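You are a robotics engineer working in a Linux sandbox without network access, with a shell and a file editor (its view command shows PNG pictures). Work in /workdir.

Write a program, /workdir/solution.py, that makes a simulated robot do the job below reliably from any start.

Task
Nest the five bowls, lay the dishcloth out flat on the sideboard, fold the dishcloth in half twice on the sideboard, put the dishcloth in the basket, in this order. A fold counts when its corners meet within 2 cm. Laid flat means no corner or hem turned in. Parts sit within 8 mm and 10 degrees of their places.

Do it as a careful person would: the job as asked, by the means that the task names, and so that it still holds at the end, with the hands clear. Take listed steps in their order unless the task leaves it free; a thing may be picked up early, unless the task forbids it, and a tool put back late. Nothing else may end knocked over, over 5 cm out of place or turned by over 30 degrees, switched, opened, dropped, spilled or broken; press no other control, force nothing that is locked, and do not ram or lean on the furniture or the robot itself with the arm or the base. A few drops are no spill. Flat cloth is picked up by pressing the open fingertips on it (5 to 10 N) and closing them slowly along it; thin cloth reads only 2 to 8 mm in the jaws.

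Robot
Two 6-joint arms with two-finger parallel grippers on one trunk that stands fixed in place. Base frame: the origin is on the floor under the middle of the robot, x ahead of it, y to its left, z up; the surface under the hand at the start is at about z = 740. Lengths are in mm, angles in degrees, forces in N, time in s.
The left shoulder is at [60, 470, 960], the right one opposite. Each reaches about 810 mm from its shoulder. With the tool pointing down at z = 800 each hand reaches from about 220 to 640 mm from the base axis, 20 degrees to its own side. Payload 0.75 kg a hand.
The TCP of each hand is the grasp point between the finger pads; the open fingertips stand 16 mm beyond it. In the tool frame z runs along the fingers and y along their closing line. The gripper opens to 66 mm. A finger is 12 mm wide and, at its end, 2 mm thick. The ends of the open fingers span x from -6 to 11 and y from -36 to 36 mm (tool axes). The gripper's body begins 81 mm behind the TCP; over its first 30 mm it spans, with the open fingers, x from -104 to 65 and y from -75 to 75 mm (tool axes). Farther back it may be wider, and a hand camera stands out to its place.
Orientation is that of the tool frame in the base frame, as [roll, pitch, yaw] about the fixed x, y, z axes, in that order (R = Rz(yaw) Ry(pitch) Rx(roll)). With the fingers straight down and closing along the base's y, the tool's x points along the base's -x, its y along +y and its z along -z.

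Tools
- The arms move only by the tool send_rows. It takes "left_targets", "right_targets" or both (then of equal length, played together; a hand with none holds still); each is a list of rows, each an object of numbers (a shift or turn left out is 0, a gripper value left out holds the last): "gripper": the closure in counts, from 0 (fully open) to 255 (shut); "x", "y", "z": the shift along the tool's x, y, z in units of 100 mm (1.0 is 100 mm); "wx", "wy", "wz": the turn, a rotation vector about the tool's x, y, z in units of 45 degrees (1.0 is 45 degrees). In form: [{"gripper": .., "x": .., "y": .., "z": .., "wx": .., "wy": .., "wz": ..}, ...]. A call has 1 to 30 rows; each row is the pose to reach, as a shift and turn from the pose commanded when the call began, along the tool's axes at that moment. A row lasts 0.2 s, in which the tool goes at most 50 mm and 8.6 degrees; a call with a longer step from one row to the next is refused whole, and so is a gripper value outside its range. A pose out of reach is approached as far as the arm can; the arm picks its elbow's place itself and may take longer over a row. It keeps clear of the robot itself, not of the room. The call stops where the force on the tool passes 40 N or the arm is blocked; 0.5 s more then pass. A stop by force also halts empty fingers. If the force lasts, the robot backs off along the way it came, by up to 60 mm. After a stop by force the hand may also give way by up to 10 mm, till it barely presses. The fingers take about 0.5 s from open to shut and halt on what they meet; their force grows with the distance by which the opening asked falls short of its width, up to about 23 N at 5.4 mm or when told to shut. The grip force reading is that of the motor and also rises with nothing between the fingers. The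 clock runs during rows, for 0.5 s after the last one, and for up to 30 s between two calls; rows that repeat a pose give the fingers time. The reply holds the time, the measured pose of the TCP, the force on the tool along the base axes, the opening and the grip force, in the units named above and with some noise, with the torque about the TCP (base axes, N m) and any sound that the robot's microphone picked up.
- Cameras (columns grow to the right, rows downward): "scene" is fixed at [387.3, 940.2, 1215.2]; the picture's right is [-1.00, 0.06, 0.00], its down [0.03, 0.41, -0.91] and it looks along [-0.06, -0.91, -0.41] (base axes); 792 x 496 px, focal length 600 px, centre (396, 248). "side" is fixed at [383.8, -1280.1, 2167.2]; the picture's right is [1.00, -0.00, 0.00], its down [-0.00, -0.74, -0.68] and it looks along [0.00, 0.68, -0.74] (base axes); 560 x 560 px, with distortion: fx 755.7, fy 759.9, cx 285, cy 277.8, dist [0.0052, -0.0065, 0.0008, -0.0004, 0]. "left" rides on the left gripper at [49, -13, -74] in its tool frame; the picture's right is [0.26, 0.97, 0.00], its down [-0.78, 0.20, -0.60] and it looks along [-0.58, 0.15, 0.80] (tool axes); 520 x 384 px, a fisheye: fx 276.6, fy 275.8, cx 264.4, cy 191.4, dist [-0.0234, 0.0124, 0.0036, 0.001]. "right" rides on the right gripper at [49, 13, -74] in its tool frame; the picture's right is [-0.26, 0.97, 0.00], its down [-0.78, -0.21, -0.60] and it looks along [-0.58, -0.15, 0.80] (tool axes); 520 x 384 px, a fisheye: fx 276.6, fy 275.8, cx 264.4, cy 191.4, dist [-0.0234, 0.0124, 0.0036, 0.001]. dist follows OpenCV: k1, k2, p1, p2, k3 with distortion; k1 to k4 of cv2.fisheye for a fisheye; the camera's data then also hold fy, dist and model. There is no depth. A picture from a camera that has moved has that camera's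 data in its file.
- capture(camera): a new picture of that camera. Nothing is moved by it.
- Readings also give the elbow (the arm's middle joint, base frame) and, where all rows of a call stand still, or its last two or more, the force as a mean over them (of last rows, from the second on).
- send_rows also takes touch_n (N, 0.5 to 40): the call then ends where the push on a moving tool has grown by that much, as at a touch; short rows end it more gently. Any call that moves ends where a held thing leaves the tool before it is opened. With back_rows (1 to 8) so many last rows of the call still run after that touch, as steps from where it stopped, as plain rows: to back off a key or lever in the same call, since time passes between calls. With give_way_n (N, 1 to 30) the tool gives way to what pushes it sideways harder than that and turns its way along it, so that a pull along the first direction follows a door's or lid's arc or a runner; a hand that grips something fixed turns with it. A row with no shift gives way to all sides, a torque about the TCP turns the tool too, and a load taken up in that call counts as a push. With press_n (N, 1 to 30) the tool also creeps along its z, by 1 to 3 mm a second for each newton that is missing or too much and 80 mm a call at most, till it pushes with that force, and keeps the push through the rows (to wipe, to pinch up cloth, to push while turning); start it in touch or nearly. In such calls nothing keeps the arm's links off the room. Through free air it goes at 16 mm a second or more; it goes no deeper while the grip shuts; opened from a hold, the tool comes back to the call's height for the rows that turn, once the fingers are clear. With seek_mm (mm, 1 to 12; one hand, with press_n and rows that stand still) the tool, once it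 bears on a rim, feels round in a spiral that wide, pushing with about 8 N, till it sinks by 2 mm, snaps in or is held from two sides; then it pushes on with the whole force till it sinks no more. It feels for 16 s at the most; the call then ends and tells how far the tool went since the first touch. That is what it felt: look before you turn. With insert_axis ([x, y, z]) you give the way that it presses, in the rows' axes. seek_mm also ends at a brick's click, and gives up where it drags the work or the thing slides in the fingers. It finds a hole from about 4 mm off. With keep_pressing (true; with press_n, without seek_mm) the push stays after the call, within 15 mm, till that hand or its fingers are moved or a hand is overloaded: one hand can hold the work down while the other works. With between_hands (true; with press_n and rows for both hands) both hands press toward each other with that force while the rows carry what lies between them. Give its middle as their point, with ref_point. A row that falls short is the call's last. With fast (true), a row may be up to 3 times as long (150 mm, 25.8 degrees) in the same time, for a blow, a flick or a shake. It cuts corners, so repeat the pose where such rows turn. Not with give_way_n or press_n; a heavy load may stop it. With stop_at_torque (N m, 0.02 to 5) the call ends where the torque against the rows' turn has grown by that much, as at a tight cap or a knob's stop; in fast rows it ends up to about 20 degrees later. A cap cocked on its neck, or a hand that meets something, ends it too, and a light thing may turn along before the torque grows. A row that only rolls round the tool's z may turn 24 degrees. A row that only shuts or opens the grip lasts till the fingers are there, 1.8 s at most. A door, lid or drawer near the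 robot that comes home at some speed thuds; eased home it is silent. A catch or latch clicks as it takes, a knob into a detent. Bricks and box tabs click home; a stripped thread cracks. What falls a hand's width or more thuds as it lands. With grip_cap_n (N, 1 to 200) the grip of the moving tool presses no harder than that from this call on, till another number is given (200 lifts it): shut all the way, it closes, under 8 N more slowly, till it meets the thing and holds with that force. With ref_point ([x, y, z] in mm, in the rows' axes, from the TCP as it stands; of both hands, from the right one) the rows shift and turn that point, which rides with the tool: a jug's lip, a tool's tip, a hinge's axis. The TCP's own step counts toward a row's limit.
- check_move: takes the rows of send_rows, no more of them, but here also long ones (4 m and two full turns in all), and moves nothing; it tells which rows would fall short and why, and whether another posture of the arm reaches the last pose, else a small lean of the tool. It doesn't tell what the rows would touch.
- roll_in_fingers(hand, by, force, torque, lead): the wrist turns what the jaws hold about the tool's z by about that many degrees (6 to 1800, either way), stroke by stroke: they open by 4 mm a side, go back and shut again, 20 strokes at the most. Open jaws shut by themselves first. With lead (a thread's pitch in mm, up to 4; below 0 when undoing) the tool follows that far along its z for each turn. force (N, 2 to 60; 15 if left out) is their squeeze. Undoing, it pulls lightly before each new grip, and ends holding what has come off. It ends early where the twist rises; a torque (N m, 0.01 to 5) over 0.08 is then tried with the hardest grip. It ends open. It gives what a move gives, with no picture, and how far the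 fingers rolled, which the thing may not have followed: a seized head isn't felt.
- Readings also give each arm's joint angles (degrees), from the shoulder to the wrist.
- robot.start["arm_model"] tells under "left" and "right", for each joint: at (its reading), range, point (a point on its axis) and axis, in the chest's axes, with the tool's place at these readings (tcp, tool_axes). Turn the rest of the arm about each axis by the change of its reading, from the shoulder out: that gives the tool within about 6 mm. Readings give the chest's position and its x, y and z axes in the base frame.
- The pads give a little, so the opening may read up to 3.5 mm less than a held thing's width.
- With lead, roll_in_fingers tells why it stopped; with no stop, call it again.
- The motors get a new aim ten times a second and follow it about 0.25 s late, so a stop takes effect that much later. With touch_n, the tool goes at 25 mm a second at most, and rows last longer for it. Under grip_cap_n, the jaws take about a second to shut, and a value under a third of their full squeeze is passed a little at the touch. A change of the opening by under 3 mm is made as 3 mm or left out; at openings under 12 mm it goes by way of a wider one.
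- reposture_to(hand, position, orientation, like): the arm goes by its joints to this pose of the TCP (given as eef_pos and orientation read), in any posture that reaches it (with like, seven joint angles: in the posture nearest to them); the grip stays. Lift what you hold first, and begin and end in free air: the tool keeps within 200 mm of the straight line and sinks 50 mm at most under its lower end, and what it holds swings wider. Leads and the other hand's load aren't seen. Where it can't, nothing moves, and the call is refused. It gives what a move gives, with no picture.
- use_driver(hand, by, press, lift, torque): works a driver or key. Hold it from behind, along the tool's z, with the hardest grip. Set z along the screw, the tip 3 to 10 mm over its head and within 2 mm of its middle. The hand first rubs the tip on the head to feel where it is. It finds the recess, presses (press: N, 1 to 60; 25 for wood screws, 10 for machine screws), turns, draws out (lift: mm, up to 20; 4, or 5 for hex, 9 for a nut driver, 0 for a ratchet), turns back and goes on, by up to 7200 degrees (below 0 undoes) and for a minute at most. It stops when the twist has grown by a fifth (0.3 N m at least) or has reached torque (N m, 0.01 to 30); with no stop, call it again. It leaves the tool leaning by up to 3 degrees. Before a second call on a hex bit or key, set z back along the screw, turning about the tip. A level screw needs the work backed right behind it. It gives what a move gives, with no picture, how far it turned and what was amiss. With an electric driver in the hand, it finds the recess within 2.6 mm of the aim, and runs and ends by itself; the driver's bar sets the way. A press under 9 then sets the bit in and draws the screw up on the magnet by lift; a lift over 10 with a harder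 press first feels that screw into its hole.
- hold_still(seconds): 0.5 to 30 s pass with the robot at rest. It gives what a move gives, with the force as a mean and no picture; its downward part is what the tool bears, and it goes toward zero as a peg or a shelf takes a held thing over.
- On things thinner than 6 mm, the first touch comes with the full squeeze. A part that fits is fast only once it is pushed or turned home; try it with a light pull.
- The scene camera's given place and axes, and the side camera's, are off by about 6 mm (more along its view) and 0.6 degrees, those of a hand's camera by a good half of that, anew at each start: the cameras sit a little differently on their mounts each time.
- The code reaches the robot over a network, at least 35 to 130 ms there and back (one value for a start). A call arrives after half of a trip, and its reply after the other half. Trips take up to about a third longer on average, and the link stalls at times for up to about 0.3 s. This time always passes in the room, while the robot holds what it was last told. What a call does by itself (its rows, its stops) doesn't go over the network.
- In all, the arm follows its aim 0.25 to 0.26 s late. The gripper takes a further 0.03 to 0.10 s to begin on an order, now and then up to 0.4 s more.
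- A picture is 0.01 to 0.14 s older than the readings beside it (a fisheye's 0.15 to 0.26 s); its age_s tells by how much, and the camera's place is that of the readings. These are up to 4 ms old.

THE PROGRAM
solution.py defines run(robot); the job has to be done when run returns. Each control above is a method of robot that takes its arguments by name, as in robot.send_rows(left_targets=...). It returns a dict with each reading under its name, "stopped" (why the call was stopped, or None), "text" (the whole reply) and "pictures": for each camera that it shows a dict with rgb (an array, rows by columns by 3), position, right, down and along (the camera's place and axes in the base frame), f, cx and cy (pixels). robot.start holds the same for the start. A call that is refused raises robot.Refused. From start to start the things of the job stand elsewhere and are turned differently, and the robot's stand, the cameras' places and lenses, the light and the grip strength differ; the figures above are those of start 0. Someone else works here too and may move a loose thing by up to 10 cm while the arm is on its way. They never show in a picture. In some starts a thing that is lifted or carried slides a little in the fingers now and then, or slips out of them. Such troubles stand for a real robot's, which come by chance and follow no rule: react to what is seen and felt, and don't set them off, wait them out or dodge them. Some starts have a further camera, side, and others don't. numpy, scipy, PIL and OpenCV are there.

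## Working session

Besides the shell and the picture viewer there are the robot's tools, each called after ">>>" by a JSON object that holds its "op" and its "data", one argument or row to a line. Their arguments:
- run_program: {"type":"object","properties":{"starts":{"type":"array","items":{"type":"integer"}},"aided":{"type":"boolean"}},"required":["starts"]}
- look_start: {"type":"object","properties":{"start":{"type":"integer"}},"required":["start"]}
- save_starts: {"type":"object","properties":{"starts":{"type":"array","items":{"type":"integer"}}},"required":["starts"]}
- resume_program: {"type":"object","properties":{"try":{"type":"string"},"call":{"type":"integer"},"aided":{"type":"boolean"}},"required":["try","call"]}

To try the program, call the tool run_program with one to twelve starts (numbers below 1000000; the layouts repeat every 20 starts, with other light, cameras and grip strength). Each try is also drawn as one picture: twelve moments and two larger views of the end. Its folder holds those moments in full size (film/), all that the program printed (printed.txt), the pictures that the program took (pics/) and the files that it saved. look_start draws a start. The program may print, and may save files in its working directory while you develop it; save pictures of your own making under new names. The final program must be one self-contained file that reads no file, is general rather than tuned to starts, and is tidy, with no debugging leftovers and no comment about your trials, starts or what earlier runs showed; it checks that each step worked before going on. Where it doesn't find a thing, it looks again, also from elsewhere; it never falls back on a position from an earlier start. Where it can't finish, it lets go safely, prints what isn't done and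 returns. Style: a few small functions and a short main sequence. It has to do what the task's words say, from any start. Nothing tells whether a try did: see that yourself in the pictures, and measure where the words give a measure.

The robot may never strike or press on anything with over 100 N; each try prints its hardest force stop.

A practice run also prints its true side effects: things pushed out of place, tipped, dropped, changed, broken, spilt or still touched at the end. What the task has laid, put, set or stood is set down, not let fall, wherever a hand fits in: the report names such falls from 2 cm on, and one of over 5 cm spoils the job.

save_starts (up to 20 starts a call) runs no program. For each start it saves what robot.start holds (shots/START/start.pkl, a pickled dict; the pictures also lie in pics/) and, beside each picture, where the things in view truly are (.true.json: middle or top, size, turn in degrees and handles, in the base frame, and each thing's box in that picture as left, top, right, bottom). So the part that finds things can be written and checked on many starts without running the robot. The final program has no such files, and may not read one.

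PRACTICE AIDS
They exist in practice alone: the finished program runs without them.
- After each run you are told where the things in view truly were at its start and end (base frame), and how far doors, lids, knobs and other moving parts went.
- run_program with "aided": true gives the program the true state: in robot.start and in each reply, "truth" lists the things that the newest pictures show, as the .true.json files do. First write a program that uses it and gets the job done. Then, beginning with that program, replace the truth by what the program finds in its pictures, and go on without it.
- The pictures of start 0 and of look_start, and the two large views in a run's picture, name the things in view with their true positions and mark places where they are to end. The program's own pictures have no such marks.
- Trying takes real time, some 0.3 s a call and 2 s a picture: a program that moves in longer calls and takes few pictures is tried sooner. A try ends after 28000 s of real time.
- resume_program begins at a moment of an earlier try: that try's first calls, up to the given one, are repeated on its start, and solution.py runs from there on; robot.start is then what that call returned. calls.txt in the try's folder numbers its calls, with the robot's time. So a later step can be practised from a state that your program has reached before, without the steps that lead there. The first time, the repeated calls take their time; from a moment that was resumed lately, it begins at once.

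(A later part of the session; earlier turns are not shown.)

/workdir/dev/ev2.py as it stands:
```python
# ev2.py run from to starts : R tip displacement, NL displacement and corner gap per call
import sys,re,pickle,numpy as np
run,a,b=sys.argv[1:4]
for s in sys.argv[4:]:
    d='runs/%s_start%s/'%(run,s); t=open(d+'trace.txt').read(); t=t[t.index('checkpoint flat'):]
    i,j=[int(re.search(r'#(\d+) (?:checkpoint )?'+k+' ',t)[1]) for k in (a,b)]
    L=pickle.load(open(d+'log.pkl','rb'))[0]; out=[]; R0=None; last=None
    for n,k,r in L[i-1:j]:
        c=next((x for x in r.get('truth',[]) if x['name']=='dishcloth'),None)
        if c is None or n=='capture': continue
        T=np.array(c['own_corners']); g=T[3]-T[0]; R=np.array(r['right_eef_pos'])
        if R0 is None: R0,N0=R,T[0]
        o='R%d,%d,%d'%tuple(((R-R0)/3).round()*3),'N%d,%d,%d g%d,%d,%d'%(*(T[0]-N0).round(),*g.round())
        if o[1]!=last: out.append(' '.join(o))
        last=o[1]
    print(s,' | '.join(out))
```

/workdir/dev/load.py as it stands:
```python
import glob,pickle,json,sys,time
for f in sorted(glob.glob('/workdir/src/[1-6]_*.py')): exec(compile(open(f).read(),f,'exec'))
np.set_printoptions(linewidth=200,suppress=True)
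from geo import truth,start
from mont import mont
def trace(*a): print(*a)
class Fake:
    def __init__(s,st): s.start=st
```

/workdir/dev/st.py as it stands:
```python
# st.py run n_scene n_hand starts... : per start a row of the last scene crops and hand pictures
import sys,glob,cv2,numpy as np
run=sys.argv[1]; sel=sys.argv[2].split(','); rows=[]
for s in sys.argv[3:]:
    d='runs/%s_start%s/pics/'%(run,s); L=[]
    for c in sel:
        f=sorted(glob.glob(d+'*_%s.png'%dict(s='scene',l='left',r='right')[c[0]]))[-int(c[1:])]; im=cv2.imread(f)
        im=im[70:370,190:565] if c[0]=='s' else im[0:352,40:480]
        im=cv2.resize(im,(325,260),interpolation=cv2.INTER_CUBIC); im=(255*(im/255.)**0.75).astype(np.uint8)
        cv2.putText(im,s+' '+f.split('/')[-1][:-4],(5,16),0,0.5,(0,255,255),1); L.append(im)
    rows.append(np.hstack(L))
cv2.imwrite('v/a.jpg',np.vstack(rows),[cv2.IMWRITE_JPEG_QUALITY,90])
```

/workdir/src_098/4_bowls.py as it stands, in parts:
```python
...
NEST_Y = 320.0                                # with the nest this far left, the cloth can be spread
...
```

>>> {"op": "run_program", "data": {
  "starts": [152,153,154,155,156,157,158,159,160,161,162,163],
  "aided": true
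}}

```text
start 152: the program ran to its end; ended at 414 s after 275 calls; force stops 0; side effects: none; picture: runs/099_start152/film.png
truly, at the start (base frame, mm): blue prep bowl middle [343.0, 242.0, 765.0], turned -107.0 degrees; green prep bowl middle [566.0, 363.0, 763.0], turned -101.0 degrees; yellow prep bowl middle [401.0, 369.0, 761.0], turned -70.0 degrees; orange prep bowl middle [475.0, 144.0, 759.0], turned -56.0 degrees; red prep bowl middle [582.0, 176.0, 757.0], turned -100.0 degrees; dishcloth middle [417.0, -28.0, 753.0], its own corners [[337.0, 77.0, 741.0], [332.0, -116.0, 741.0], [520.0, -131.0, 751.0], [513.0, 60.0, 741.0]], 40% lying open; sideboard top [448.0, -30.0, 740.0], turned 90.0 degrees; cloth basket top [440.0, -355.0, 744.0], turned -90.0 degrees
truly, at the end (base frame, mm): blue prep bowl middle [344.0, 319.0, 765.0], turned -107.0 degrees; green prep bowl middle [345.0, 321.0, 767.0], turned -90.0 degrees; yellow prep bowl middle [344.0, 324.0, 769.0], turned -68.0 degrees; orange prep bowl middle [342.0, 322.0, 771.0], turned -85.0 degrees; red prep bowl middle [343.0, 323.0, 773.0], turned -43.0 degrees; dishcloth middle [397.0, -43.0, 743.0], its own corners [[441.0, 145.0, 741.0], [467.0, -215.0, 741.0], [472.0, -212.0, 742.0], [444.0, 142.0, 742.0]], 52% lying open; sideboard top [448.0, -30.0, 740.0], turned 90.0 degrees; cloth basket top [440.0, -355.0, 744.0], turned -90.0 degrees; basket middle [440.0, -355.0, 762.0], turned -90.0 degrees
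Not done: the raised end of the dishcloth was not seen.

start 153: the program ran to its end; ended at 528 s after 370 calls; force stops 0; side effects: none; picture: runs/099_start153/film.png
truly, at the start (base frame, mm): blue prep bowl middle [351.0, 196.0, 765.0], turned -73.0 degrees; green prep bowl middle [561.0, 363.0, 763.0], turned -86.0 degrees; yellow prep bowl middle [393.0, 359.0, 761.0], turned -106.0 degrees; orange prep bowl middle [473.0, 212.0, 759.0], turned -88.0 degrees; red prep bowl middle [583.0, 139.0, 757.0], turned -56.0 degrees; dishcloth middle [417.0, -28.0, 753.0], its own corners [[337.0, 77.0, 741.0], [332.0, -116.0, 741.0], [520.0, -131.0, 751.0], [513.0, 60.0, 741.0]], 40% lying open; sideboard top [448.0, -30.0, 740.0], turned 90.0 degrees; cloth basket top [440.0, -355.0, 744.0], turned -90.0 degrees; basket middle [440.0, -355.0, 762.0], turned -90.0 degrees
truly, at the end (base frame, mm): blue prep bowl middle [364.0, 298.0, 790.0], turned -125.0 degrees; green prep bowl middle [366.0, 295.0, 786.0], turned -124.0 degrees; yellow prep bowl middle [369.0, 293.0, 781.0], turned -135.0 degrees; orange prep bowl middle [371.0, 290.0, 777.0], turned -128.0 degrees; red prep bowl middle [374.0, 287.0, 772.0], turned 24.0 degrees; dishcloth middle [443.0, -357.0, 749.0], its own corners [[510.0, -253.0, 753.0], [519.0, -300.0, 748.0], [521.0, -304.0, 745.0], [509.0, -273.0, 747.0]], 29% lying open; sideboard top [448.0, -30.0, 740.0], turned 90.0 degrees; cloth basket top [440.0, -355.0, 744.0], turned -90.0 degrees; basket middle [440.0, -355.0, 762.0], turned -90.0 degrees

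start 154: the program ran to its end; ended at 482 s after 335 calls; force stops 0; side effects: none; picture: runs/099_start154/film.png
truly, at the start (base frame, mm): blue prep bowl middle [333.0, 201.0, 765.0], turned -99.0 degrees; green prep bowl middle [572.0, 353.0, 763.0], turned -90.0 degrees; yellow prep bowl middle [464.0, 382.0, 761.0], turned -90.0 degrees; orange prep bowl middle [504.0, 166.0, 759.0], turned -80.0 degrees; red prep bowl middle [545.0, 249.0, 757.0], turned -77.0 degrees; dishcloth middle [417.0, -28.0, 753.0], its own corners [[337.0, 77.0, 741.0], [332.0, -116.0, 741.0], [520.0, -131.0, 751.0], [513.0, 60.0, 741.0]], 40% lying open; sideboard top [448.0, -30.0, 740.0], turned 90.0 degrees; cloth basket top [440.0, -355.0, 744.0], turned -90.0 degrees; basket middle [440.0, -355.0, 762.0], turned -90.0 degrees
truly, at the end (base frame, mm): blue prep bowl middle [334.0, 319.0, 765.0], turned -103.0 degrees; green prep bowl middle [337.0, 318.0, 767.0], turned -63.0 degrees; yellow prep bowl middle [337.0, 322.0, 769.0], turned -92.0 degrees; orange prep bowl middle [336.0, 320.0, 771.0], turned -112.0 degrees; red prep bowl middle [338.0, 323.0, 773.0], turned -52.0 degrees; dishcloth middle [432.0, -367.0, 749.0], its own corners [[490.0, -274.0, 745.0], [513.0, -293.0, 747.0], [514.0, -294.0, 745.0], [489.0, -289.0, 751.0]], 28% lying open; sideboard top [448.0, -30.0, 740.0], turned 90.0 degrees; cloth basket top [440.0, -355.0, 744.0], turned -90.0 degrees; basket middle [440.0, -355.0, 762.0], turned -90.0 degrees

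start 155: the program ran to its end; ended at 506 s after 346 calls; force stops 0; side effects: none; picture: runs/099_start155/film.png
truly, at the start (base frame, mm): blue prep bowl middle [358.0, 226.0, 765.0], turned -93.0 degrees; green prep bowl middle [552.0, 358.0, 763.0], turned -93.0 degrees; yellow prep bowl middle [417.0, 358.0, 761.0], turned -78.0 degrees; orange prep bowl middle [481.0, 238.0, 759.0], turned -82.0 degrees; red prep bowl middle [537.0, 131.0, 757.0], turned -105.0 degrees; dishcloth middle [417.0, -28.0, 753.0], its own corners [[337.0, 77.0, 741.0], [332.0, -116.0, 741.0], [520.0, -131.0, 751.0], [513.0, 60.0, 741.0]], 40% lying open; sideboard top [448.0, -30.0, 740.0], turned 90.0 degrees; cloth basket top [440.0, -355.0, 744.0], turned -90.0 degrees; basket middle [440.0, -355.0, 762.0], turned -90.0 degrees
truly, at the end (base frame, mm): blue prep bowl middle [476.0, 339.0, 765.0], turned -107.0 degrees; green prep bowl middle [476.0, 340.0, 767.0], turned -109.0 degrees; yellow prep bowl middle [476.0, 344.0, 769.0], turned -95.0 degrees; orange prep bowl middle [475.0, 342.0, 771.0], turned -92.0 degrees; red prep bowl middle [475.0, 338.0, 773.0], turned 177.0 degrees; dishcloth middle [355.0, 60.0, 745.0], its own corners [[409.0, 160.0, 741.0], [411.0, 150.0, 741.0], [416.0, 140.0, 741.0], [416.0, 142.0, 747.0]], 28% lying open; sideboard top [448.0, -30.0, 740.0], turned 90.0 degrees; cloth basket top [440.0, -355.0, 744.0], turned -90.0 degrees; basket middle [440.0, -355.0, 762.0], turned -90.0 degrees
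Not done: the fingers did not catch the dishcloth.

start 156: the program ran to its end; ended at 395 s after 276 calls; force stops 0; side effects: none; picture: runs/099_start156/film.png
truly, at the start (base frame, mm): blue prep bowl middle [324.0, 319.0, 765.0], turned -90.0 degrees; green prep bowl middle [577.0, 352.0, 763.0], turned -91.0 degrees; yellow prep bowl middle [469.0, 342.0, 761.0], turned -87.0 degrees; orange prep bowl middle [527.0, 145.0, 759.0], turned -78.0 degrees; red prep bowl middle [475.0, 245.0, 757.0], turned -107.0 degrees; dishcloth middle [417.0, -28.0, 753.0], its own corners [[337.0, 77.0, 741.0], [332.0, -116.0, 741.0], [520.0, -131.0, 751.0], [513.0, 60.0, 741.0]], 40% lying open; sideboard top [448.0, -30.0, 740.0], turned 90.0 degrees; cloth basket top [440.0, -355.0, 744.0], turned -90.0 degrees; basket middle [440.0, -355.0, 762.0], turned -90.0 degrees
truly, at the end (base frame, mm): blue prep bowl middle [324.0, 320.0, 765.0], turned -90.0 degrees; green prep bowl middle [323.0, 316.0, 767.0], turned -167.0 degrees; yellow prep bowl middle [323.0, 321.0, 769.0], turned -85.0 degrees; orange prep bowl middle [323.0, 321.0, 771.0], turned -137.0 degrees; red prep bowl middle [321.0, 319.0, 773.0], turned -88.0 degrees; dishcloth middle [394.0, -38.0, 743.0], its own corners [[438.0, 151.0, 741.0], [468.0, -209.0, 741.0], [469.0, -210.0, 743.0], [442.0, 147.0, 742.0]], 52% lying open; sideboard top [448.0, -30.0, 740.0], turned 90.0 degrees; cloth basket top [440.0, -355.0, 744.0], turned -90.0 degrees; basket middle [440.0, -355.0, 762.0], turned -90.0 degrees
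Not done: the raised end of the dishcloth was not seen.

start 157: the program ran to its end; ended at 418 s after 284 calls; force stops 0; side effects: none; picture: runs/099_start157/film.png
truly, at the start (base frame, mm): blue prep bowl middle [339.0, 253.0, 765.0], turned -93.0 degrees; green prep bowl middle [581.0, 360.0, 763.0], turned -88.0 degrees; yellow prep bowl middle [468.0, 363.0, 761.0], turned -84.0 degrees; orange prep bowl middle [554.0, 144.0, 759.0], turned -82.0 degrees; red prep bowl middle [483.0, 228.0, 757.0], turned -91.0 degrees; dishcloth middle [417.0, -27.0, 753.0], its own corners [[337.0, 77.0, 741.0], [332.0, -116.0, 741.0], [520.0, -131.0, 751.0], [513.0, 61.0, 741.0]], 40% lying open; sideboard top [448.0, -30.0, 740.0], turned 90.0 degrees; cloth basket top [440.0, -355.0, 744.0], turned -90.0 degrees; basket middle [440.0, -355.0, 762.0], turned -90.0 degrees
truly, at the end (base frame, mm): blue prep bowl middle [339.0, 321.0, 765.0], turned -93.0 degrees; green prep bowl middle [341.0, 322.0, 767.0], turned -57.0 degrees; yellow prep bowl middle [341.0, 326.0, 769.0], turned -83.0 degrees; orange prep bowl middle [342.0, 323.0, 771.0], turned -145.0 degrees; red prep bowl middle [340.0, 320.0, 773.0], turned -92.0 degrees; dishcloth middle [399.0, -33.0, 743.0], its own corners [[436.0, 158.0, 741.0], [481.0, -201.0, 741.0], [481.0, -200.0, 742.0], [439.0, 154.0, 742.0]], 52% lying open; sideboard top [448.0, -30.0, 740.0], turned 90.0 degrees; cloth basket top [440.0, -355.0, 744.0], turned -90.0 degrees; basket middle [440.0, -355.0, 762.0], turned -90.0 degrees
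Not done: the raised end of the dishcloth was not seen.

start 158: the program ran to its end; ended at 416 s after 277 calls; force stops 1, the hardest at 48 N; side effects: prep yellow is still touched; picture: runs/099_start158/film.png
truly, at the start (base frame, mm): blue prep bowl middle [361.0, 168.0, 765.0], turned -100.0 degrees; green prep bowl middle [542.0, 361.0, 763.0], turned -95.0 degrees; yellow prep bowl middle [396.0, 384.0, 761.0], turned -90.0 degrees; orange prep bowl middle [585.0, 124.0, 759.0], turned -90.0 degrees; red prep bowl middle [557.0, 233.0, 757.0], turned -62.0 degrees; dishcloth middle [417.0, -28.0, 753.0], its own corners [[337.0, 77.0, 741.0], [332.0, -116.0, 741.0], [520.0, -131.0, 751.0], [513.0, 60.0, 741.0]], 40% lying open; sideboard top [448.0, -30.0, 740.0], turned 90.0 degrees; cloth basket top [440.0, -355.0, 744.0], turned -90.0 degrees; basket middle [440.0, -355.0, 762.0], turned -90.0 degrees
truly, at the end (base frame, mm): blue prep bowl middle [382.0, 272.0, 765.0], turned -96.0 degrees; green prep bowl middle [385.0, 273.0, 767.0], turned -90.0 degrees; yellow prep bowl middle [385.0, 270.0, 772.0], turned -97.0 degrees; orange prep bowl middle [383.0, 267.0, 775.0], turned -168.0 degrees; red prep bowl middle [388.0, 268.0, 776.0], turned -62.0 degrees; dishcloth middle [398.0, -35.0, 745.0], its own corners [[414.0, 160.0, 741.0], [478.0, -195.0, 741.0], [479.0, -195.0, 743.0], [408.0, 149.0, 750.0]], 45% lying open; sideboard top [448.0, -30.0, 740.0], turned 90.0 degrees; cloth basket top [440.0, -355.0, 744.0], turned -90.0 degrees; basket middle [440.0, -355.0, 762.0], turned -90.0 degrees
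Not done: the fingers did not catch the dishcloth.

start 159: the program ran to its end; ended at 411 s after 274 calls; force stops 1, the hardest at 40 N; side effects: prep orange is still touched; prep red is still touched; picture: runs/099_start159/film.png
truly, at the start (base frame, mm): blue prep bowl middle [338.0, 182.0, 765.0], turned -87.0 degrees; green prep bowl middle [546.0, 363.0, 763.0], turned -88.0 degrees; yellow prep bowl middle [428.0, 353.0, 761.0], turned -83.0 degrees; orange prep bowl middle [547.0, 136.0, 759.0], turned -61.0 degrees; red prep bowl middle [499.0, 254.0, 757.0], turned -76.0 degrees; dishcloth middle [417.0, -28.0, 753.0], its own corners [[337.0, 77.0, 741.0], [332.0, -116.0, 741.0], [520.0, -131.0, 751.0], [513.0, 60.0, 741.0]], 40% lying open; sideboard top [448.0, -30.0, 740.0], turned 90.0 degrees; cloth basket top [440.0, -355.0, 744.0], turned -90.0 degrees; basket middle [440.0, -355.0, 762.0], turned -90.0 degrees
truly, at the end (base frame, mm): blue prep bowl middle [357.0, 283.0, 765.0], turned -86.0 degrees; green prep bowl middle [356.0, 281.0, 767.0], turned -66.0 degrees; yellow prep bowl middle [352.0, 282.0, 770.0], turned -77.0 degrees; orange prep bowl middle [352.0, 279.0, 773.0], turned -115.0 degrees; red prep bowl middle [351.0, 283.0, 776.0], turned -67.0 degrees; dishcloth middle [395.0, -32.0, 746.0], its own corners [[397.0, 154.0, 741.0], [474.0, -194.0, 741.0], [476.0, -193.0, 743.0], [410.0, 139.0, 743.0]], 45% lying open; sideboard top [448.0, -30.0, 740.0], turned 90.0 degrees; cloth basket top [440.0, -355.0, 744.0], turned -90.0 degrees; basket middle [440.0, -355.0, 762.0], turned -90.0 degrees
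Not done: an arm was stopped on its way.

start 160: the program ran to its end; ended at 413 s after 279 calls; force stops 0; side effects: none; picture: runs/099_start160/film.png
truly, at the start (base frame, mm): blue prep bowl middle [337.0, 271.0, 765.0], turned -92.0 degrees; green prep bowl middle [542.0, 370.0, 763.0], turned -90.0 degrees; yellow prep bowl middle [436.0, 351.0, 761.0], turned -90.0 degrees; orange prep bowl middle [562.0, 136.0, 759.0], turned -85.0 degrees; red prep bowl middle [501.0, 243.0, 757.0], turned -108.0 degrees; dishcloth middle [417.0, -28.0, 753.0], its own corners [[337.0, 77.0, 741.0], [332.0, -116.0, 741.0], [520.0, -131.0, 751.0], [513.0, 60.0, 741.0]], 40% lying open; sideboard top [448.0, -30.0, 740.0], turned 90.0 degrees; cloth basket top [440.0, -355.0, 744.0], turned -90.0 degrees; basket middle [440.0, -355.0, 762.0], turned -90.0 degrees
truly, at the end (base frame, mm): blue prep bowl middle [335.0, 316.0, 765.0], turned -93.0 degrees; green prep bowl middle [338.0, 316.0, 767.0], turned -76.0 degrees; yellow prep bowl middle [338.0, 320.0, 769.0], turned -96.0 degrees; orange prep bowl middle [338.0, 320.0, 771.0], turned -177.0 degrees; red prep bowl middle [334.0, 318.0, 773.0], turned -139.0 degrees; dishcloth middle [401.0, -43.0, 745.0], its own corners [[435.0, 148.0, 741.0], [470.0, -212.0, 741.0], [472.0, -213.0, 743.0], [438.0, 141.0, 744.0]], 48% lying open; sideboard top [448.0, -30.0, 740.0], turned 90.0 degrees; cloth basket top [440.0, -355.0, 744.0], turned -90.0 degrees; adobo leaflet middle [529.0, 188.0, 544.0], turned -90.0 degrees; basket middle [440.0, -355.0, 762.0], turned -90.0 degrees
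Not done: the raised end of the dishcloth was not seen.

start 161: the program ran to its end; ended at 500 s after 348 calls; force stops 0; side effects: none; picture: runs/099_start161/film.png
truly, at the start (base frame, mm): blue prep bowl middle [338.0, 221.0, 765.0], turned -95.0 degrees; green prep bowl middle [567.0, 344.0, 763.0], turned -90.0 degrees; yellow prep bowl middle [382.0, 354.0, 761.0], turned -108.0 degrees; orange prep bowl middle [534.0, 141.0, 759.0], turned -122.0 degrees; red prep bowl middle [515.0, 241.0, 757.0], turned -86.0 degrees; dishcloth middle [417.0, -28.0, 753.0], its own corners [[337.0, 77.0, 741.0], [332.0, -116.0, 741.0], [520.0, -131.0, 751.0], [513.0, 60.0, 741.0]], 40% lying open; sideboard top [448.0, -30.0, 740.0], turned 90.0 degrees; cloth basket top [440.0, -355.0, 744.0], turned -90.0 degrees; basket middle [440.0, -355.0, 762.0], turned -90.0 degrees
truly, at the end (base frame, mm): blue prep bowl middle [331.0, 288.0, 790.0], turned -120.0 degrees; green prep bowl middle [335.0, 286.0, 786.0], turned -105.0 degrees; yellow prep bowl middle [339.0, 285.0, 781.0], turned -117.0 degrees; orange prep bowl middle [343.0, 282.0, 777.0], turned -138.0 degrees; red prep bowl middle [360.0, 274.0, 772.0], turned -103.0 degrees; dishcloth middle [439.0, -368.0, 749.0], its own corners [[507.0, -277.0, 748.0], [509.0, -288.0, 747.0], [509.0, -291.0, 745.0], [506.0, -298.0, 755.0]], 27% lying open; sideboard top [448.0, -30.0, 740.0], turned 90.0 degrees; cloth basket top [440.0, -355.0, 744.0], turned -90.0 degrees; basket middle [440.0, -355.0, 762.0], turned -90.0 degrees

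start 162: the program ran to its end; ended at 419 s after 298 calls; force stops 1, the hardest at 40 N; side effects: none; picture: runs/099_start162/film.png
truly, at the start (base frame, mm): blue prep bowl middle [338.0, 320.0, 765.0], turned -74.0 degrees; green prep bowl middle [574.0, 368.0, 763.0], turned -90.0 degrees; yellow prep bowl middle [465.0, 355.0, 761.0], turned -100.0 degrees; orange prep bowl middle [436.0, 149.0, 759.0], turned -88.0 degrees; red prep bowl middle [561.0, 210.0, 757.0], turned -98.0 degrees; dishcloth middle [417.0, -27.0, 753.0], its own corners [[337.0, 77.0, 741.0], [332.0, -116.0, 741.0], [520.0, -131.0, 751.0], [513.0, 61.0, 741.0]], 40% lying open; sideboard top [448.0, -30.0, 740.0], turned 90.0 degrees; cloth basket top [440.0, -355.0, 744.0], turned -90.0 degrees; basket middle [440.0, -355.0, 762.0], turned -90.0 degrees
truly, at the end (base frame, mm): blue prep bowl middle [351.0, 291.0, 765.0], turned -69.0 degrees; green prep bowl middle [349.0, 287.0, 767.0], turned -156.0 degrees; yellow prep bowl middle [348.0, 284.0, 769.0], turned -96.0 degrees; orange prep bowl middle [346.0, 281.0, 771.0], turned -86.0 degrees; red prep bowl middle [342.0, 283.0, 773.0], turned 176.0 degrees; dishcloth middle [406.0, -32.0, 745.0], its own corners [[438.0, 160.0, 741.0], [475.0, -199.0, 741.0], [476.0, -198.0, 742.0], [435.0, 151.0, 748.0]], 44% lying open; sideboard top [448.0, -30.0, 740.0], turned 90.0 degrees; cloth basket top [440.0, -355.0, 744.0], turned -90.0 degrees; basket middle [440.0, -355.0, 762.0], turned -90.0 degrees
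Not done: an arm was stopped on its way.

start 163: the program ran to its end; ended at 497 s after 344 calls; force stops 0; side effects: none; picture: runs/099_start163/film.png
truly, at the start (base frame, mm): blue prep bowl middle [333.0, 288.0, 765.0], turned -99.0 degrees; green prep bowl middle [557.0, 373.0, 763.0], turned -90.0 degrees; yellow prep bowl middle [449.0, 369.0, 761.0], turned -96.0 degrees; orange prep bowl middle [462.0, 164.0, 759.0], turned -93.0 degrees; red prep bowl middle [545.0, 149.0, 757.0], turned -103.0 degrees; dishcloth middle [417.0, -28.0, 753.0], its own corners [[337.0, 77.0, 741.0], [332.0, -116.0, 741.0], [520.0, -131.0, 751.0], [513.0, 60.0, 741.0]], 40% lying open; sideboard top [448.0, -30.0, 740.0], turned 90.0 degrees; cloth basket top [440.0, -355.0, 744.0], turned -90.0 degrees; basket middle [440.0, -355.0, 762.0], turned -90.0 degrees
truly, at the end (base frame, mm): blue prep bowl middle [471.0, 341.0, 765.0], turned -118.0 degrees; green prep bowl middle [473.0, 340.0, 767.0], turned -79.0 degrees; yellow prep bowl middle [475.0, 344.0, 769.0], turned -118.0 degrees; orange prep bowl middle [474.0, 342.0, 771.0], turned -126.0 degrees; red prep bowl middle [471.0, 339.0, 773.0], turned 164.0 degrees; dishcloth middle [361.0, 18.0, 745.0], its own corners [[423.0, 119.0, 741.0], [407.0, 111.0, 741.0], [411.0, 96.0, 741.0], [430.0, 105.0, 746.0]], 29% lying open; sideboard top [448.0, -30.0, 740.0], turned 90.0 degrees; cloth basket top [440.0, -355.0, 744.0], turned -90.0 degrees; basket middle [440.0, -355.0, 762.0], turned -90.0 degrees
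Not done: a fold did not come out even.
```

```bash
cd /workdir; python3 dev/row.py fold1,raised:L,hanging:t,round:t,in:t,spread:L,hang1,turn:N,out:c,fold2,OUTLINE2 099 | cut -c1-330; for s in 152 153 154 155 156 157 158 159 160 161 162 163; do grep -h " raised \| round \| in " runs/099_start$s/trace.txt | sed 's/.*#[0-9]* \([a-z]*\).*GAPS/\1/; s/ NR.*//; s/\] \[.*\] NL/] NL/' | tr '\n' ' '; echo; done; python3 dev/st.py 099 l2,l1 152 156 157 160
```

```text
099 152 122 fol(3,-1|4,3) rai(4,-4) - - - - - - - - -
099 153 135 fol(2,-3|3,0) rai(10,-6) han[4.63.-119.]134[[8,-2,-1],[19,-7,-1]] rou26[0.140.33-0.93][0.940.240.22] in2.7[[16,25],[15,15]] spr(3,-7) han(3,-6|-4,-7) tur(2,-2|NR 466,96) out52.0 2,28 0,-21 0,-24 -2,18 fol52.0 OUT52.8
099 154 150 fol(0,0|2,2) rai(9,-3) han[44.74.-102.]133[[6,0,-3],[15,-3,-4]] rou12[0.420.41-0.81][0.89-0.010.45] in2.5[[11,23],[14,18]] spr(5,-4) han(5,-4|-5,-42) tur(1,0|NR 492,113) out17.8 -6,8 4,-6 6,-6 -4,4 fol17.3 OUT31.2
099 155 168 fol(3,-5|1,-3) rai(13,-7) han[-19.81.-95.]126[[1,-2,-1],[14,-10,-11]] rou0[-0.170.54-0.82][0.910.410.08] in2.6[[12,23],[15,5]] spr(4,-15) han(4,-13|6,-20) tur(5,-10|NR 414,115) out20.6 -5,11 -2,1 3,-8 3,-5 fol20.2 -
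099 156 122 fol(1,-1|1,-1) rai(4,-5) - - - - - - - - -
099 157 135 fol(1,-2|1,1) rai(5,-5) - - - - - - - - -
099 158 150 fol(1,-5|1,-1) rai(7,-8) han[23.81.-93.]126[[0,-3,-2],[7,-11,-7]] rou0[0.20.54-0.82][0.940.140.32] in0.0[[37,9],[40,-5]] - - - - - -
099 159 168 fol(0,-1|2,0) rai(13,-2) han[-13.71.-101.]124[[-5,-1,-2],[7,-4,-6]] - - - - - - - -
099 160 122 fol(4,-4|2,-2) rai(7,-7) - - - - - - - - -
099 161 135 fol(3,-2|1,0) rai(11,-5) han[8.60.-112.]128[[-6,2,-2],[5,-4,-3]] rou24[0.070.35-0.93][0.940.290.18] in2.5[[14,27],[15,14]] spr(1,-9) han(2,-8|-11,-29) tur(1,-4|NR 423,111) out21.7 -1,5 1,-2 2,-6 -1,2 fol21.4 OUT22.2
099 162 150 fol(2,-3|1,1) rai(11,-6) han[-7.65.-116.]133[[-1,0,-3],[10,-6,-4]] - - - - - - - -
099 163 168 fol(1,-3|2,0) rai(11,-7) han[-20.81.-97.]128[[1,0,0],[12,-7,-9]] rou0[-0.170.55-0.82][0.910.40.08] in2.5[[16,21],[18,6]] spr(1,-14) han(3,-12|-7,-15) tur(4,-14|NR 404,110) out25.9 5,11 -11,3 -7,-12 12,-3 fol25.9 -
raised [4, -4, 0] NL [445, 142, 763] 404 #271 UNFINISHED the raised end of the dishcloth was not seen 409 #272 !! send_rows stopped in row 9 (right hand): the force on the tool changed by as much as was asked; the commanded pose now lies on the row's line, as far along as the tool got 
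74 #44 !! send_rows stopped in row 5 (left hand): the held thing left the tool; the commanded pose is now the measured one raised [10, -6, 0] NL [418, 142, 762] round [10, -7, 0] NL [417, 143, 757] in [7, -9, -1] NL [427, 147, 760] 
raised [9, -3, -1] NL [451, 153, 782] round [9, -3, -1] NL [451, 153, 784] in [4, -3, -4] NL [457, 152, 789] 
raised [13, -7, -10] NL [379, 139, 808] round [13, -8, -11] NL [381, 142, 817] in [9, -10, -12] NL [382, 143, 818] 
raised [4, -5, 1] NL [441, 147, 759] 382 #272 UNFINISHED the raised end of the dishcloth was not seen 387 #273 !! send_rows stopped in row 9 (right hand): the force on the tool changed by as much as was asked; the commanded pose now lies on the row's line, as far along as the tool got 
raised [5, -5, 0] NL [449, 150, 776] 409 #280 UNFINISHED the raised end of the dishcloth was not seen 414 #281 !! send_rows stopped in row 8 (right hand): the force on the tool changed by as much as was asked; the commanded pose now lies on the row's line, as far along as the tool got 
raised [7, -8, -4] NL [427, 151, 792] 398 #270 !! send_rows stopped in row 2 (left hand): the force on the tool passed its limit at 48 N (the readings are from after the stop); the commanded pose is now the measured one round [7, -8, -6] NL [433, 150, 799] in [9, -9, -7] NL [404, 149, 790] 408 #274 !! send_rows stopped in row 13 (right hand): the force on the tool changed by as much as was asked; the commanded pose now lies on the row's line, as far along as the tool got 
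raised [13, -2, -5] NL [383, 134, 803] 400 #270 !! send_rows stopped in row 7 (left hand): the force on the tool passed its limit at 40 N (the readings are from after the stop); the commanded pose is now the measured one 407 #271 !! send_rows stopped in row 13 (right hand): the force on the tool changed by as much as was asked; the commanded pose now lies on the row's line, as far along as the tool got 
raised [7, -7, -1] NL [434, 144, 760] 403 #275 UNFINISHED the raised end of the dishcloth was not seen 408 #276 !! send_rows stopped in row 9 (right hand): the force on the tool changed by as much as was asked; the commanded pose now lies on the row's line, as far along as the tool got 
raised [11, -5, -1] NL [409, 139, 759] round [10, -6, -2] NL [408, 139, 762] in [6, -10, -4] NL [405, 140, 762] 
raised [11, -6, -1] NL [398, 141, 777] 409 #294 !! send_rows stopped in row 7 (left hand): the force on the tool passed its limit at 40 N (the readings are from after the stop); the commanded pose is now the measured one 
raised [11, -7, -9] NL [385, 146, 813] round [11, -6, -9] NL [384, 146, 813] in [8, -9, -10] NL [383, 147, 813] 
```

View /workdir/v/a.jpg

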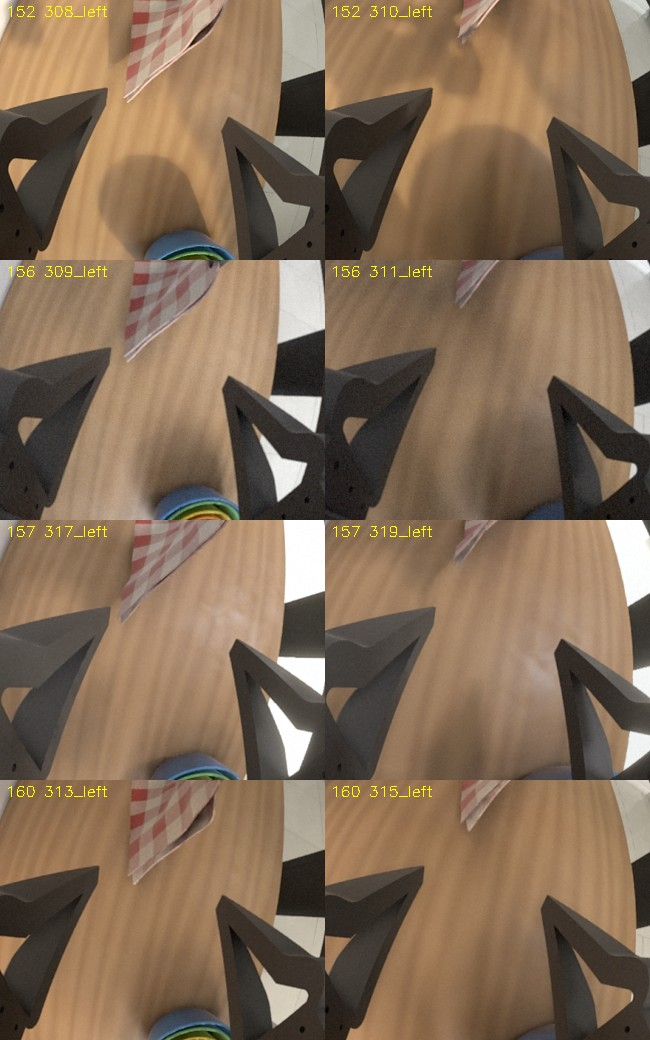

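```bash
cd /workdir && for s in 153 154 155 161 163; do echo $s; grep -h " hover \| low \| rfree \| pinned \| out \| scooped \| rim \| OUTLINE " runs/099_start$s/trace.txt | tail -n 9 | grep -v GAPS.*fold | sed 's/^[0-9]* #[0-9]* //; s/ top .*//' | cut -c1-170; done; cat dev/views.py
```

```text
153
hover [459.  98. 743.] -24 [[7.0, -2.0], [9.0, -4.0]] | SPREAD 78.1 at [478, 85, 778] [[9, -5, 37], [-12, 11, -35], [-10, 9, -37], [13, -14, 34]]
low [436.  85. 754.] | SPREAD 24.2 at [465, 92, 754] [[-1, 2, 11], [-1, 4, -7], [2, 2, -13], [-1, -7, 9]]
rfree | SPREAD 25.0 at [474, 96, 754] [[1, 2, 12], [-1, 4, -8], [1, 2, -13], [-2, -6, 10]]
pinned [0. 0. 0.] | SPREAD 25.5 at [476, 96, 754] [[1, 2, 12], [-1, 4, -8], [1, 2, -14], [-2, -6, 10]]
out | SPREAD 52.0 at [476, 123, 742] [[2, 28, -1], [0, -21, 1], [0, -24, -1], [-2, 18, 1]]
OUTLINE [391.  64.] [197. 152.] 80 24726 | SPREAD 52.0 at [476, 123, 742] [[2, 28, -1], [0, -21, 1], [0, -24, -1], [-2, 18, 1]]
scooped 9.9 [0.6 1.7 2. ] | SPREAD 52.0 at [476, 124, 742] [[2, 28, -1], [0, -22, 1], [0, -24, -1], [-2, 17, 1]]
rim | SPREAD 45.7 at [514, -268, 756] [[-4, 16, 20], [5, -12, -9], [6, -16, -11], [-6, 10, 1]]
OUTLINE [ 435. -353.] [199. 147.] 88 23710 | SPREAD 52.8 at [515, -282, 748] [[-5, 30, 5], [4, -18, 0], [6, -22, -3], [-6, 10, -1]]
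154
hover [483. 114. 743.] -7 [[10.0, -2.0], [10.0, -1.0]] | SPREAD 80.1 at [491, 96, 778] [[-4, -15, 36], [2, 16, -34], [2, 17, -36], [1, -18, 36]]
low [466.  94. 755.] | SPREAD 27.0 at [487, 108, 753] [[-8, 2, 11], [5, 0, -10], [6, 0, -12], [-3, -2, 11]]
rfree | SPREAD 26.6 at [488, 110, 754] [[-4, 2, 12], [2, 0, -10], [4, 0, -12], [-2, -2, 10]]
pinned [0. 0. 1.] | SPREAD 25.3 at [488, 110, 753] [[-4, 2, 12], [4, 0, -9], [4, 0, -12], [-2, -2, 10]]
out | SPREAD 17.8 at [488, 119, 743] [[-6, 8, -1], [4, -6, 0], [6, -6, -2], [-4, 4, 4]]
OUTLINE [420.  38.] [189. 153.] 90 25038 | SPREAD 17.3 at [488, 118, 743] [[-6, 8, -2], [4, -6, 0], [6, -6, -2], [-4, 4, 5]]
scooped 9.6 [0.9 1.3 3.3] | SPREAD 23.4 at [484, 118, 743] [[-9, 10, -2], [8, -4, 0], [9, -4, -2], [-8, -2, 5]]
rim | SPREAD 30.6 at [498, -268, 747] [[-12, 13, -2], [12, -5, 0], [12, -6, -2], [-12, -2, 4]]
OUTLINE [ 429. -367.] [188. 157.] 88 24418 | SPREAD 31.2 at [502, -288, 747] [[-12, 14, -2], [12, -6, 0], [12, -6, -2], [-12, -2, 4]]
155
OUTLINE [413. -49.] [154. 357.] 0 42161 | GAPS [3, -5, 1] [1, -3, 2] NL [470, 134, 741] NR [475, -225, 741]
scooped 2.4 [-0.3  3.5  3.7] | GAPS [-3, -5, 2] [1, -2, 2] NL [465, 136, 741] NR [476, -222, 741]
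hover [411. 116. 743.] 11 [[3.0, -1.0], [8.0, -11.0]] | GAPS [5, -15, -9] [5, -10, -2] NL [474, 84, 818] NR [414, 115, 743]
low [401.  93. 753.] | SPREAD 28.4 at [414, 108, 752] [[-6, 6, 14], [0, 6, -8], [4, -3, -10], [2, -8, 4]]
rfree | SPREAD 28.5 at [416, 109, 752] [[-4, 7, 14], [-2, 5, -9], [4, -4, -11], [2, -7, 5]]
pinned [-2. -1.  0.] | SPREAD 30.0 at [416, 110, 753] [[-4, 6, 15], [-2, 5, -10], [3, -5, -12], [3, -7, 6]]
out | SPREAD 20.6 at [417, 114, 742] [[-5, 11, -1], [-2, 1, -1], [3, -8, -1], [3, -5, 4]]
OUTLINE [362.  17.] [155. 195.] 11 23936 | SPREAD 20.2 at [416, 114, 742] [[-4, 12, -1], [-2, 2, -1], [3, -8, -1], [3, -6, 4]]
scooped 0.0 [-2.9  1.4  1.3] | SPREAD 21.2 at [413, 148, 742] [[-4, 12, -2], [-2, 2, -2], [3, -8, -2], [3, -6, 4]]
161
hover [427. 108. 743.] 6 [[-4.0, 4.0], [-3.0, 0.0]] | GAPS [3, -9, -5] [1, -4, -2] NL [471, 80, 812] NR [423, 112, 743]
low [414.  85. 754.] | SPREAD 21.2 at [424, 101, 750] [[-4, 1, 10], [2, 5, -6], [2, 1, -10], [0, -8, 6]]
rfree | SPREAD 20.4 at [426, 102, 750] [[-3, 1, 11], [1, 5, -7], [1, 1, -9], [1, -7, 6]]
pinned [ 1.  1. -1.] | SPREAD 20.4 at [427, 102, 750] [[-3, 1, 11], [0, 5, -7], [1, 1, -9], [1, -7, 6]]
out | SPREAD 21.7 at [429, 110, 750] [[-1, 5, 5], [1, -2, -7], [2, -6, -9], [-1, 2, 11]]
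OUTLINE [379.  22.] [161. 186.] 2 26159 | SPREAD 21.4 at [429, 110, 750] [[-1, 6, 4], [1, -2, -7], [2, -6, -9], [-1, 2, 11]]
scooped 3.2 [2.6 3.4 6.8] | SPREAD 19.2 at [428, 118, 749] [[-2, 8, 3], [0, 0, -6], [2, -4, -8], [0, -2, 11]]
rim | SPREAD 21.3 at [510, -272, 749] [[-1, 11, -1], [2, 0, -2], [2, -3, -4], [-3, -9, 6]]
OUTLINE [ 440. -375.] [182. 147.] 88 23255 | SPREAD 22.2 at [508, -288, 749] [[-1, 12, -1], [1, 0, -2], [1, -2, -4], [-2, -10, 6]]
163
OUTLINE [413. -52.] [151. 362.] 0 43104 | GAPS [1, -3, 1] [2, 0, 2] NL [475, 133, 741] NR [473, -227, 741]
scooped 2.3 [-0.1  1.   3.5] | GAPS [-5, -2, 2] [2, 0, 2] NL [471, 135, 741] NR [474, -224, 741]
hover [403. 111. 743.] 19 [[1.0, -1.0], [5.0, -15.0]] | GAPS [2, -13, -6] [4, -14, -1] NL [479, 82, 815] NR [404, 110, 742]
low [396.  86. 753.] | SPREAD 25.6 at [408, 102, 751] [[-2, 4, 13], [-4, 8, -9], [0, -6, -10], [5, -6, 7]]
rfree | SPREAD 32.4 at [414, 106, 752] [[3, 8, 14], [-9, 4, -10], [-5, -10, -11], [10, -2, 7]]
pinned [-0. -1. -0.] | SPREAD 31.5 at [415, 105, 752] [[4, 8, 14], [-9, 5, -10], [-5, -9, -11], [11, -3, 8]]
out | SPREAD 25.9 at [418, 108, 742] [[5, 11, -1], [-11, 3, -1], [-7, -12, -1], [12, -3, 4]]
OUTLINE [365.  17.] [170. 193.] 7 26329 | SPREAD 25.9 at [418, 108, 742] [[5, 11, -1], [-11, 3, -1], [-7, -12, -1], [12, -3, 4]]
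UNFINISHED a fold did not come out even
"""load the views of a run: views(run) -> list of View-like"""
from load import *
from PIL import Image
class RV(View):
    def __init__(s,path,rec):
        pic=json.load(open(path[:-4]+'.json')); pic=pic.get('camera_data',pic); pic['rgb']=np.array(Image.open(path).convert('RGB'))
        s.path=path; s.raw=pic['rgb']; s.rec=rec
        class A: pass
        a=A(); a.joints=rec[2]; a.width=rec[3]; a.name=rec[1]; a.side=1 if rec[1]=='left' else -1
        View.__init__(s,pic,a)
    def place(s): s.eye,s.axes,s.tool=s.rec[4:7]
def views(run):
    import os
    d='/workdir/runs/'+run; log,V=pickle.load(open(d+'/log.pkl','rb'))
    fs=[f for f in sorted(glob.glob(d+'/pics/*.png')) if ('left' in f[-9:] or 'right' in f[-10:])]
    fs=fs[len(fs)-len(V):]
    return [RV(f,r) for f,r in zip(fs,V)],log
def topview(v,x0=240,x1=650,y0=-300,y1=200,h=1,res=1.0,img=None):
    X,Y=np.meshgrid(np.arange(x1,x0,-res),np.arange(y1,y0,-res),indexing='ij')
    P=np.stack([X,Y,np.full(X.shape,TOP+h)],-1)
    return sample(v.raw if img is None else img,v.pixels(P))
def save(path,ims,cols):
    h=max(i.shape[0] for i in ims); w=max(i.shape[1] for i in ims); rows=-(-len(ims)//cols)
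    out=np.zeros((h*rows,w*cols,3),np.uint8)
    for k,i in enumerate(ims):
        if i.ndim==2: i=np.dstack([i.astype(np.uint8)*(255 if i.dtype==bool else 1)]*3)
        out[k//cols*h:k//cols*h+i.shape[0],k%cols*w:k%cols*w+i.shape[1]]=np.clip(i,0,255)
    Image.fromarray(out).save(path)
```

```bash
cd /workdir
for s in 153 154 161 163; do ls runs/099_start$s/pics | tail -n 12 | tr '\n' ' '; echo; done; cat dev/st.py; python3 dev/ev2.py 099 low out 153 161 154| cut -c1-500
```

```text
346_scene.json 346_scene.png 357_left.json 357_left.png 376_right.json 376_right.png 388_right.json 388_right.png 390_right.json 390_right.png 412_right.json 412_right.png 
318_scene.json 318_scene.png 326_left.json 326_left.png 339_right.json 339_right.png 348_right.json 348_right.png 350_right.json 350_right.png 375_right.json 375_right.png 
332_scene.json 332_scene.png 343_left.json 343_left.png 354_right.json 354_right.png 363_right.json 363_right.png 366_right.json 366_right.png 389_right.json 389_right.png 
327_left.json 327_left.png 342_scene.json 342_scene.png 353_left.json 353_left.png 370_right.json 370_right.png 383_right.json 383_right.png 385_right.json 385_right.png 
# st.py run n_scene n_hand starts... : per start a row of the last scene crops and hand pictures
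import sys,glob,cv2,numpy as np
run=sys.argv[1]; sel=sys.argv[2].split(','); rows=[]
for s in sys.argv[3:]:
    d='runs/%s_start%s/pics/'%(run,s); L=[]
    for c in sel:
        f=sorted(glob.glob(d+'*_%s.png'%dict(s='scene',l='left',r='right')[c[0]]))[-int(c[1:])]; im=cv2.imread(f)
        im=im[70:370,190:565] if c[0]=='s' else im[0:352,40:480]
        im=cv2.resize(im,(325,260),interpolation=cv2.INTER_CUBIC); im=(255*(im/255.)**0.75).astype(np.uint8)
        cv2.putText(im,s+' '+f.split('/')[-1][:-4],(5,16),0,0.5,(0,255,255),1); L.append(im)
    rows.append(np.hstack(L))
cv2.imwrite('v/a.jpg',np.vstack(rows),[cv2.IMWRITE_JPEG_QUALITY,90])
153 R0,0,0 N0,0,0 g0,-9,-2 | R-30,12,0 N11,3,1 g-3,-8,-2 | R72,-99,33 N12,3,1 g-3,-8,-1 | R72,-87,0 N13,3,1 g-4,-8,-2 | R90,-99,0 N13,3,1 g-3,-8,-2 | R90,-102,0 N13,3,1 g-4,-8,-1 | R90,-102,0 N13,3,1 g-3,-8,-2 | R90,-102,-15 N13,3,1 g-3,-8,-1 | R90,-102,-15 N14,11,4 g-5,-5,1 | R90,-102,-12 N14,57,-24 g-3,-10,2
161 R0,0,0 N0,0,0 g5,-9,-5 | R-6,0,0 N4,1,0 g4,-8,-5 | R81,-45,27 N5,1,0 g4,-8,-5 | R90,-27,-15 N9,8,2 g1,-3,2 | R90,-27,-15 N9,13,-6 g0,-3,6
154 R0,0,0 N0,0,0 g5,-4,0 | R-9,3,-3 N5,1,2 g3,-3,-2 | R-24,-18,39 N5,2,2 g2,-4,-2 | R93,-69,30 N5,2,1 g2,-4,-2 | R102,-60,-12 N3,9,-2 g1,-2,1 | R102,-60,-12 N4,17,-22 g1,-4,5
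```

```bash
cd /workdir && python3 dev/st.py 099 l1,r4,r3 153 154 161 && cp v/a.jpg v/b.jpg && python3 dev/st.py 099 l1,r3,r2 163 155 && python3 - <<'E'
import cv2,numpy as np
a=cv2.imread('/workdir/v/b.jpg'); b=cv2.imread('/workdir/v/a.jpg'); cv2.imwrite('/workdir/v/a.jpg',np.vstack([a,b]))
E
```

```text
(no output)
```

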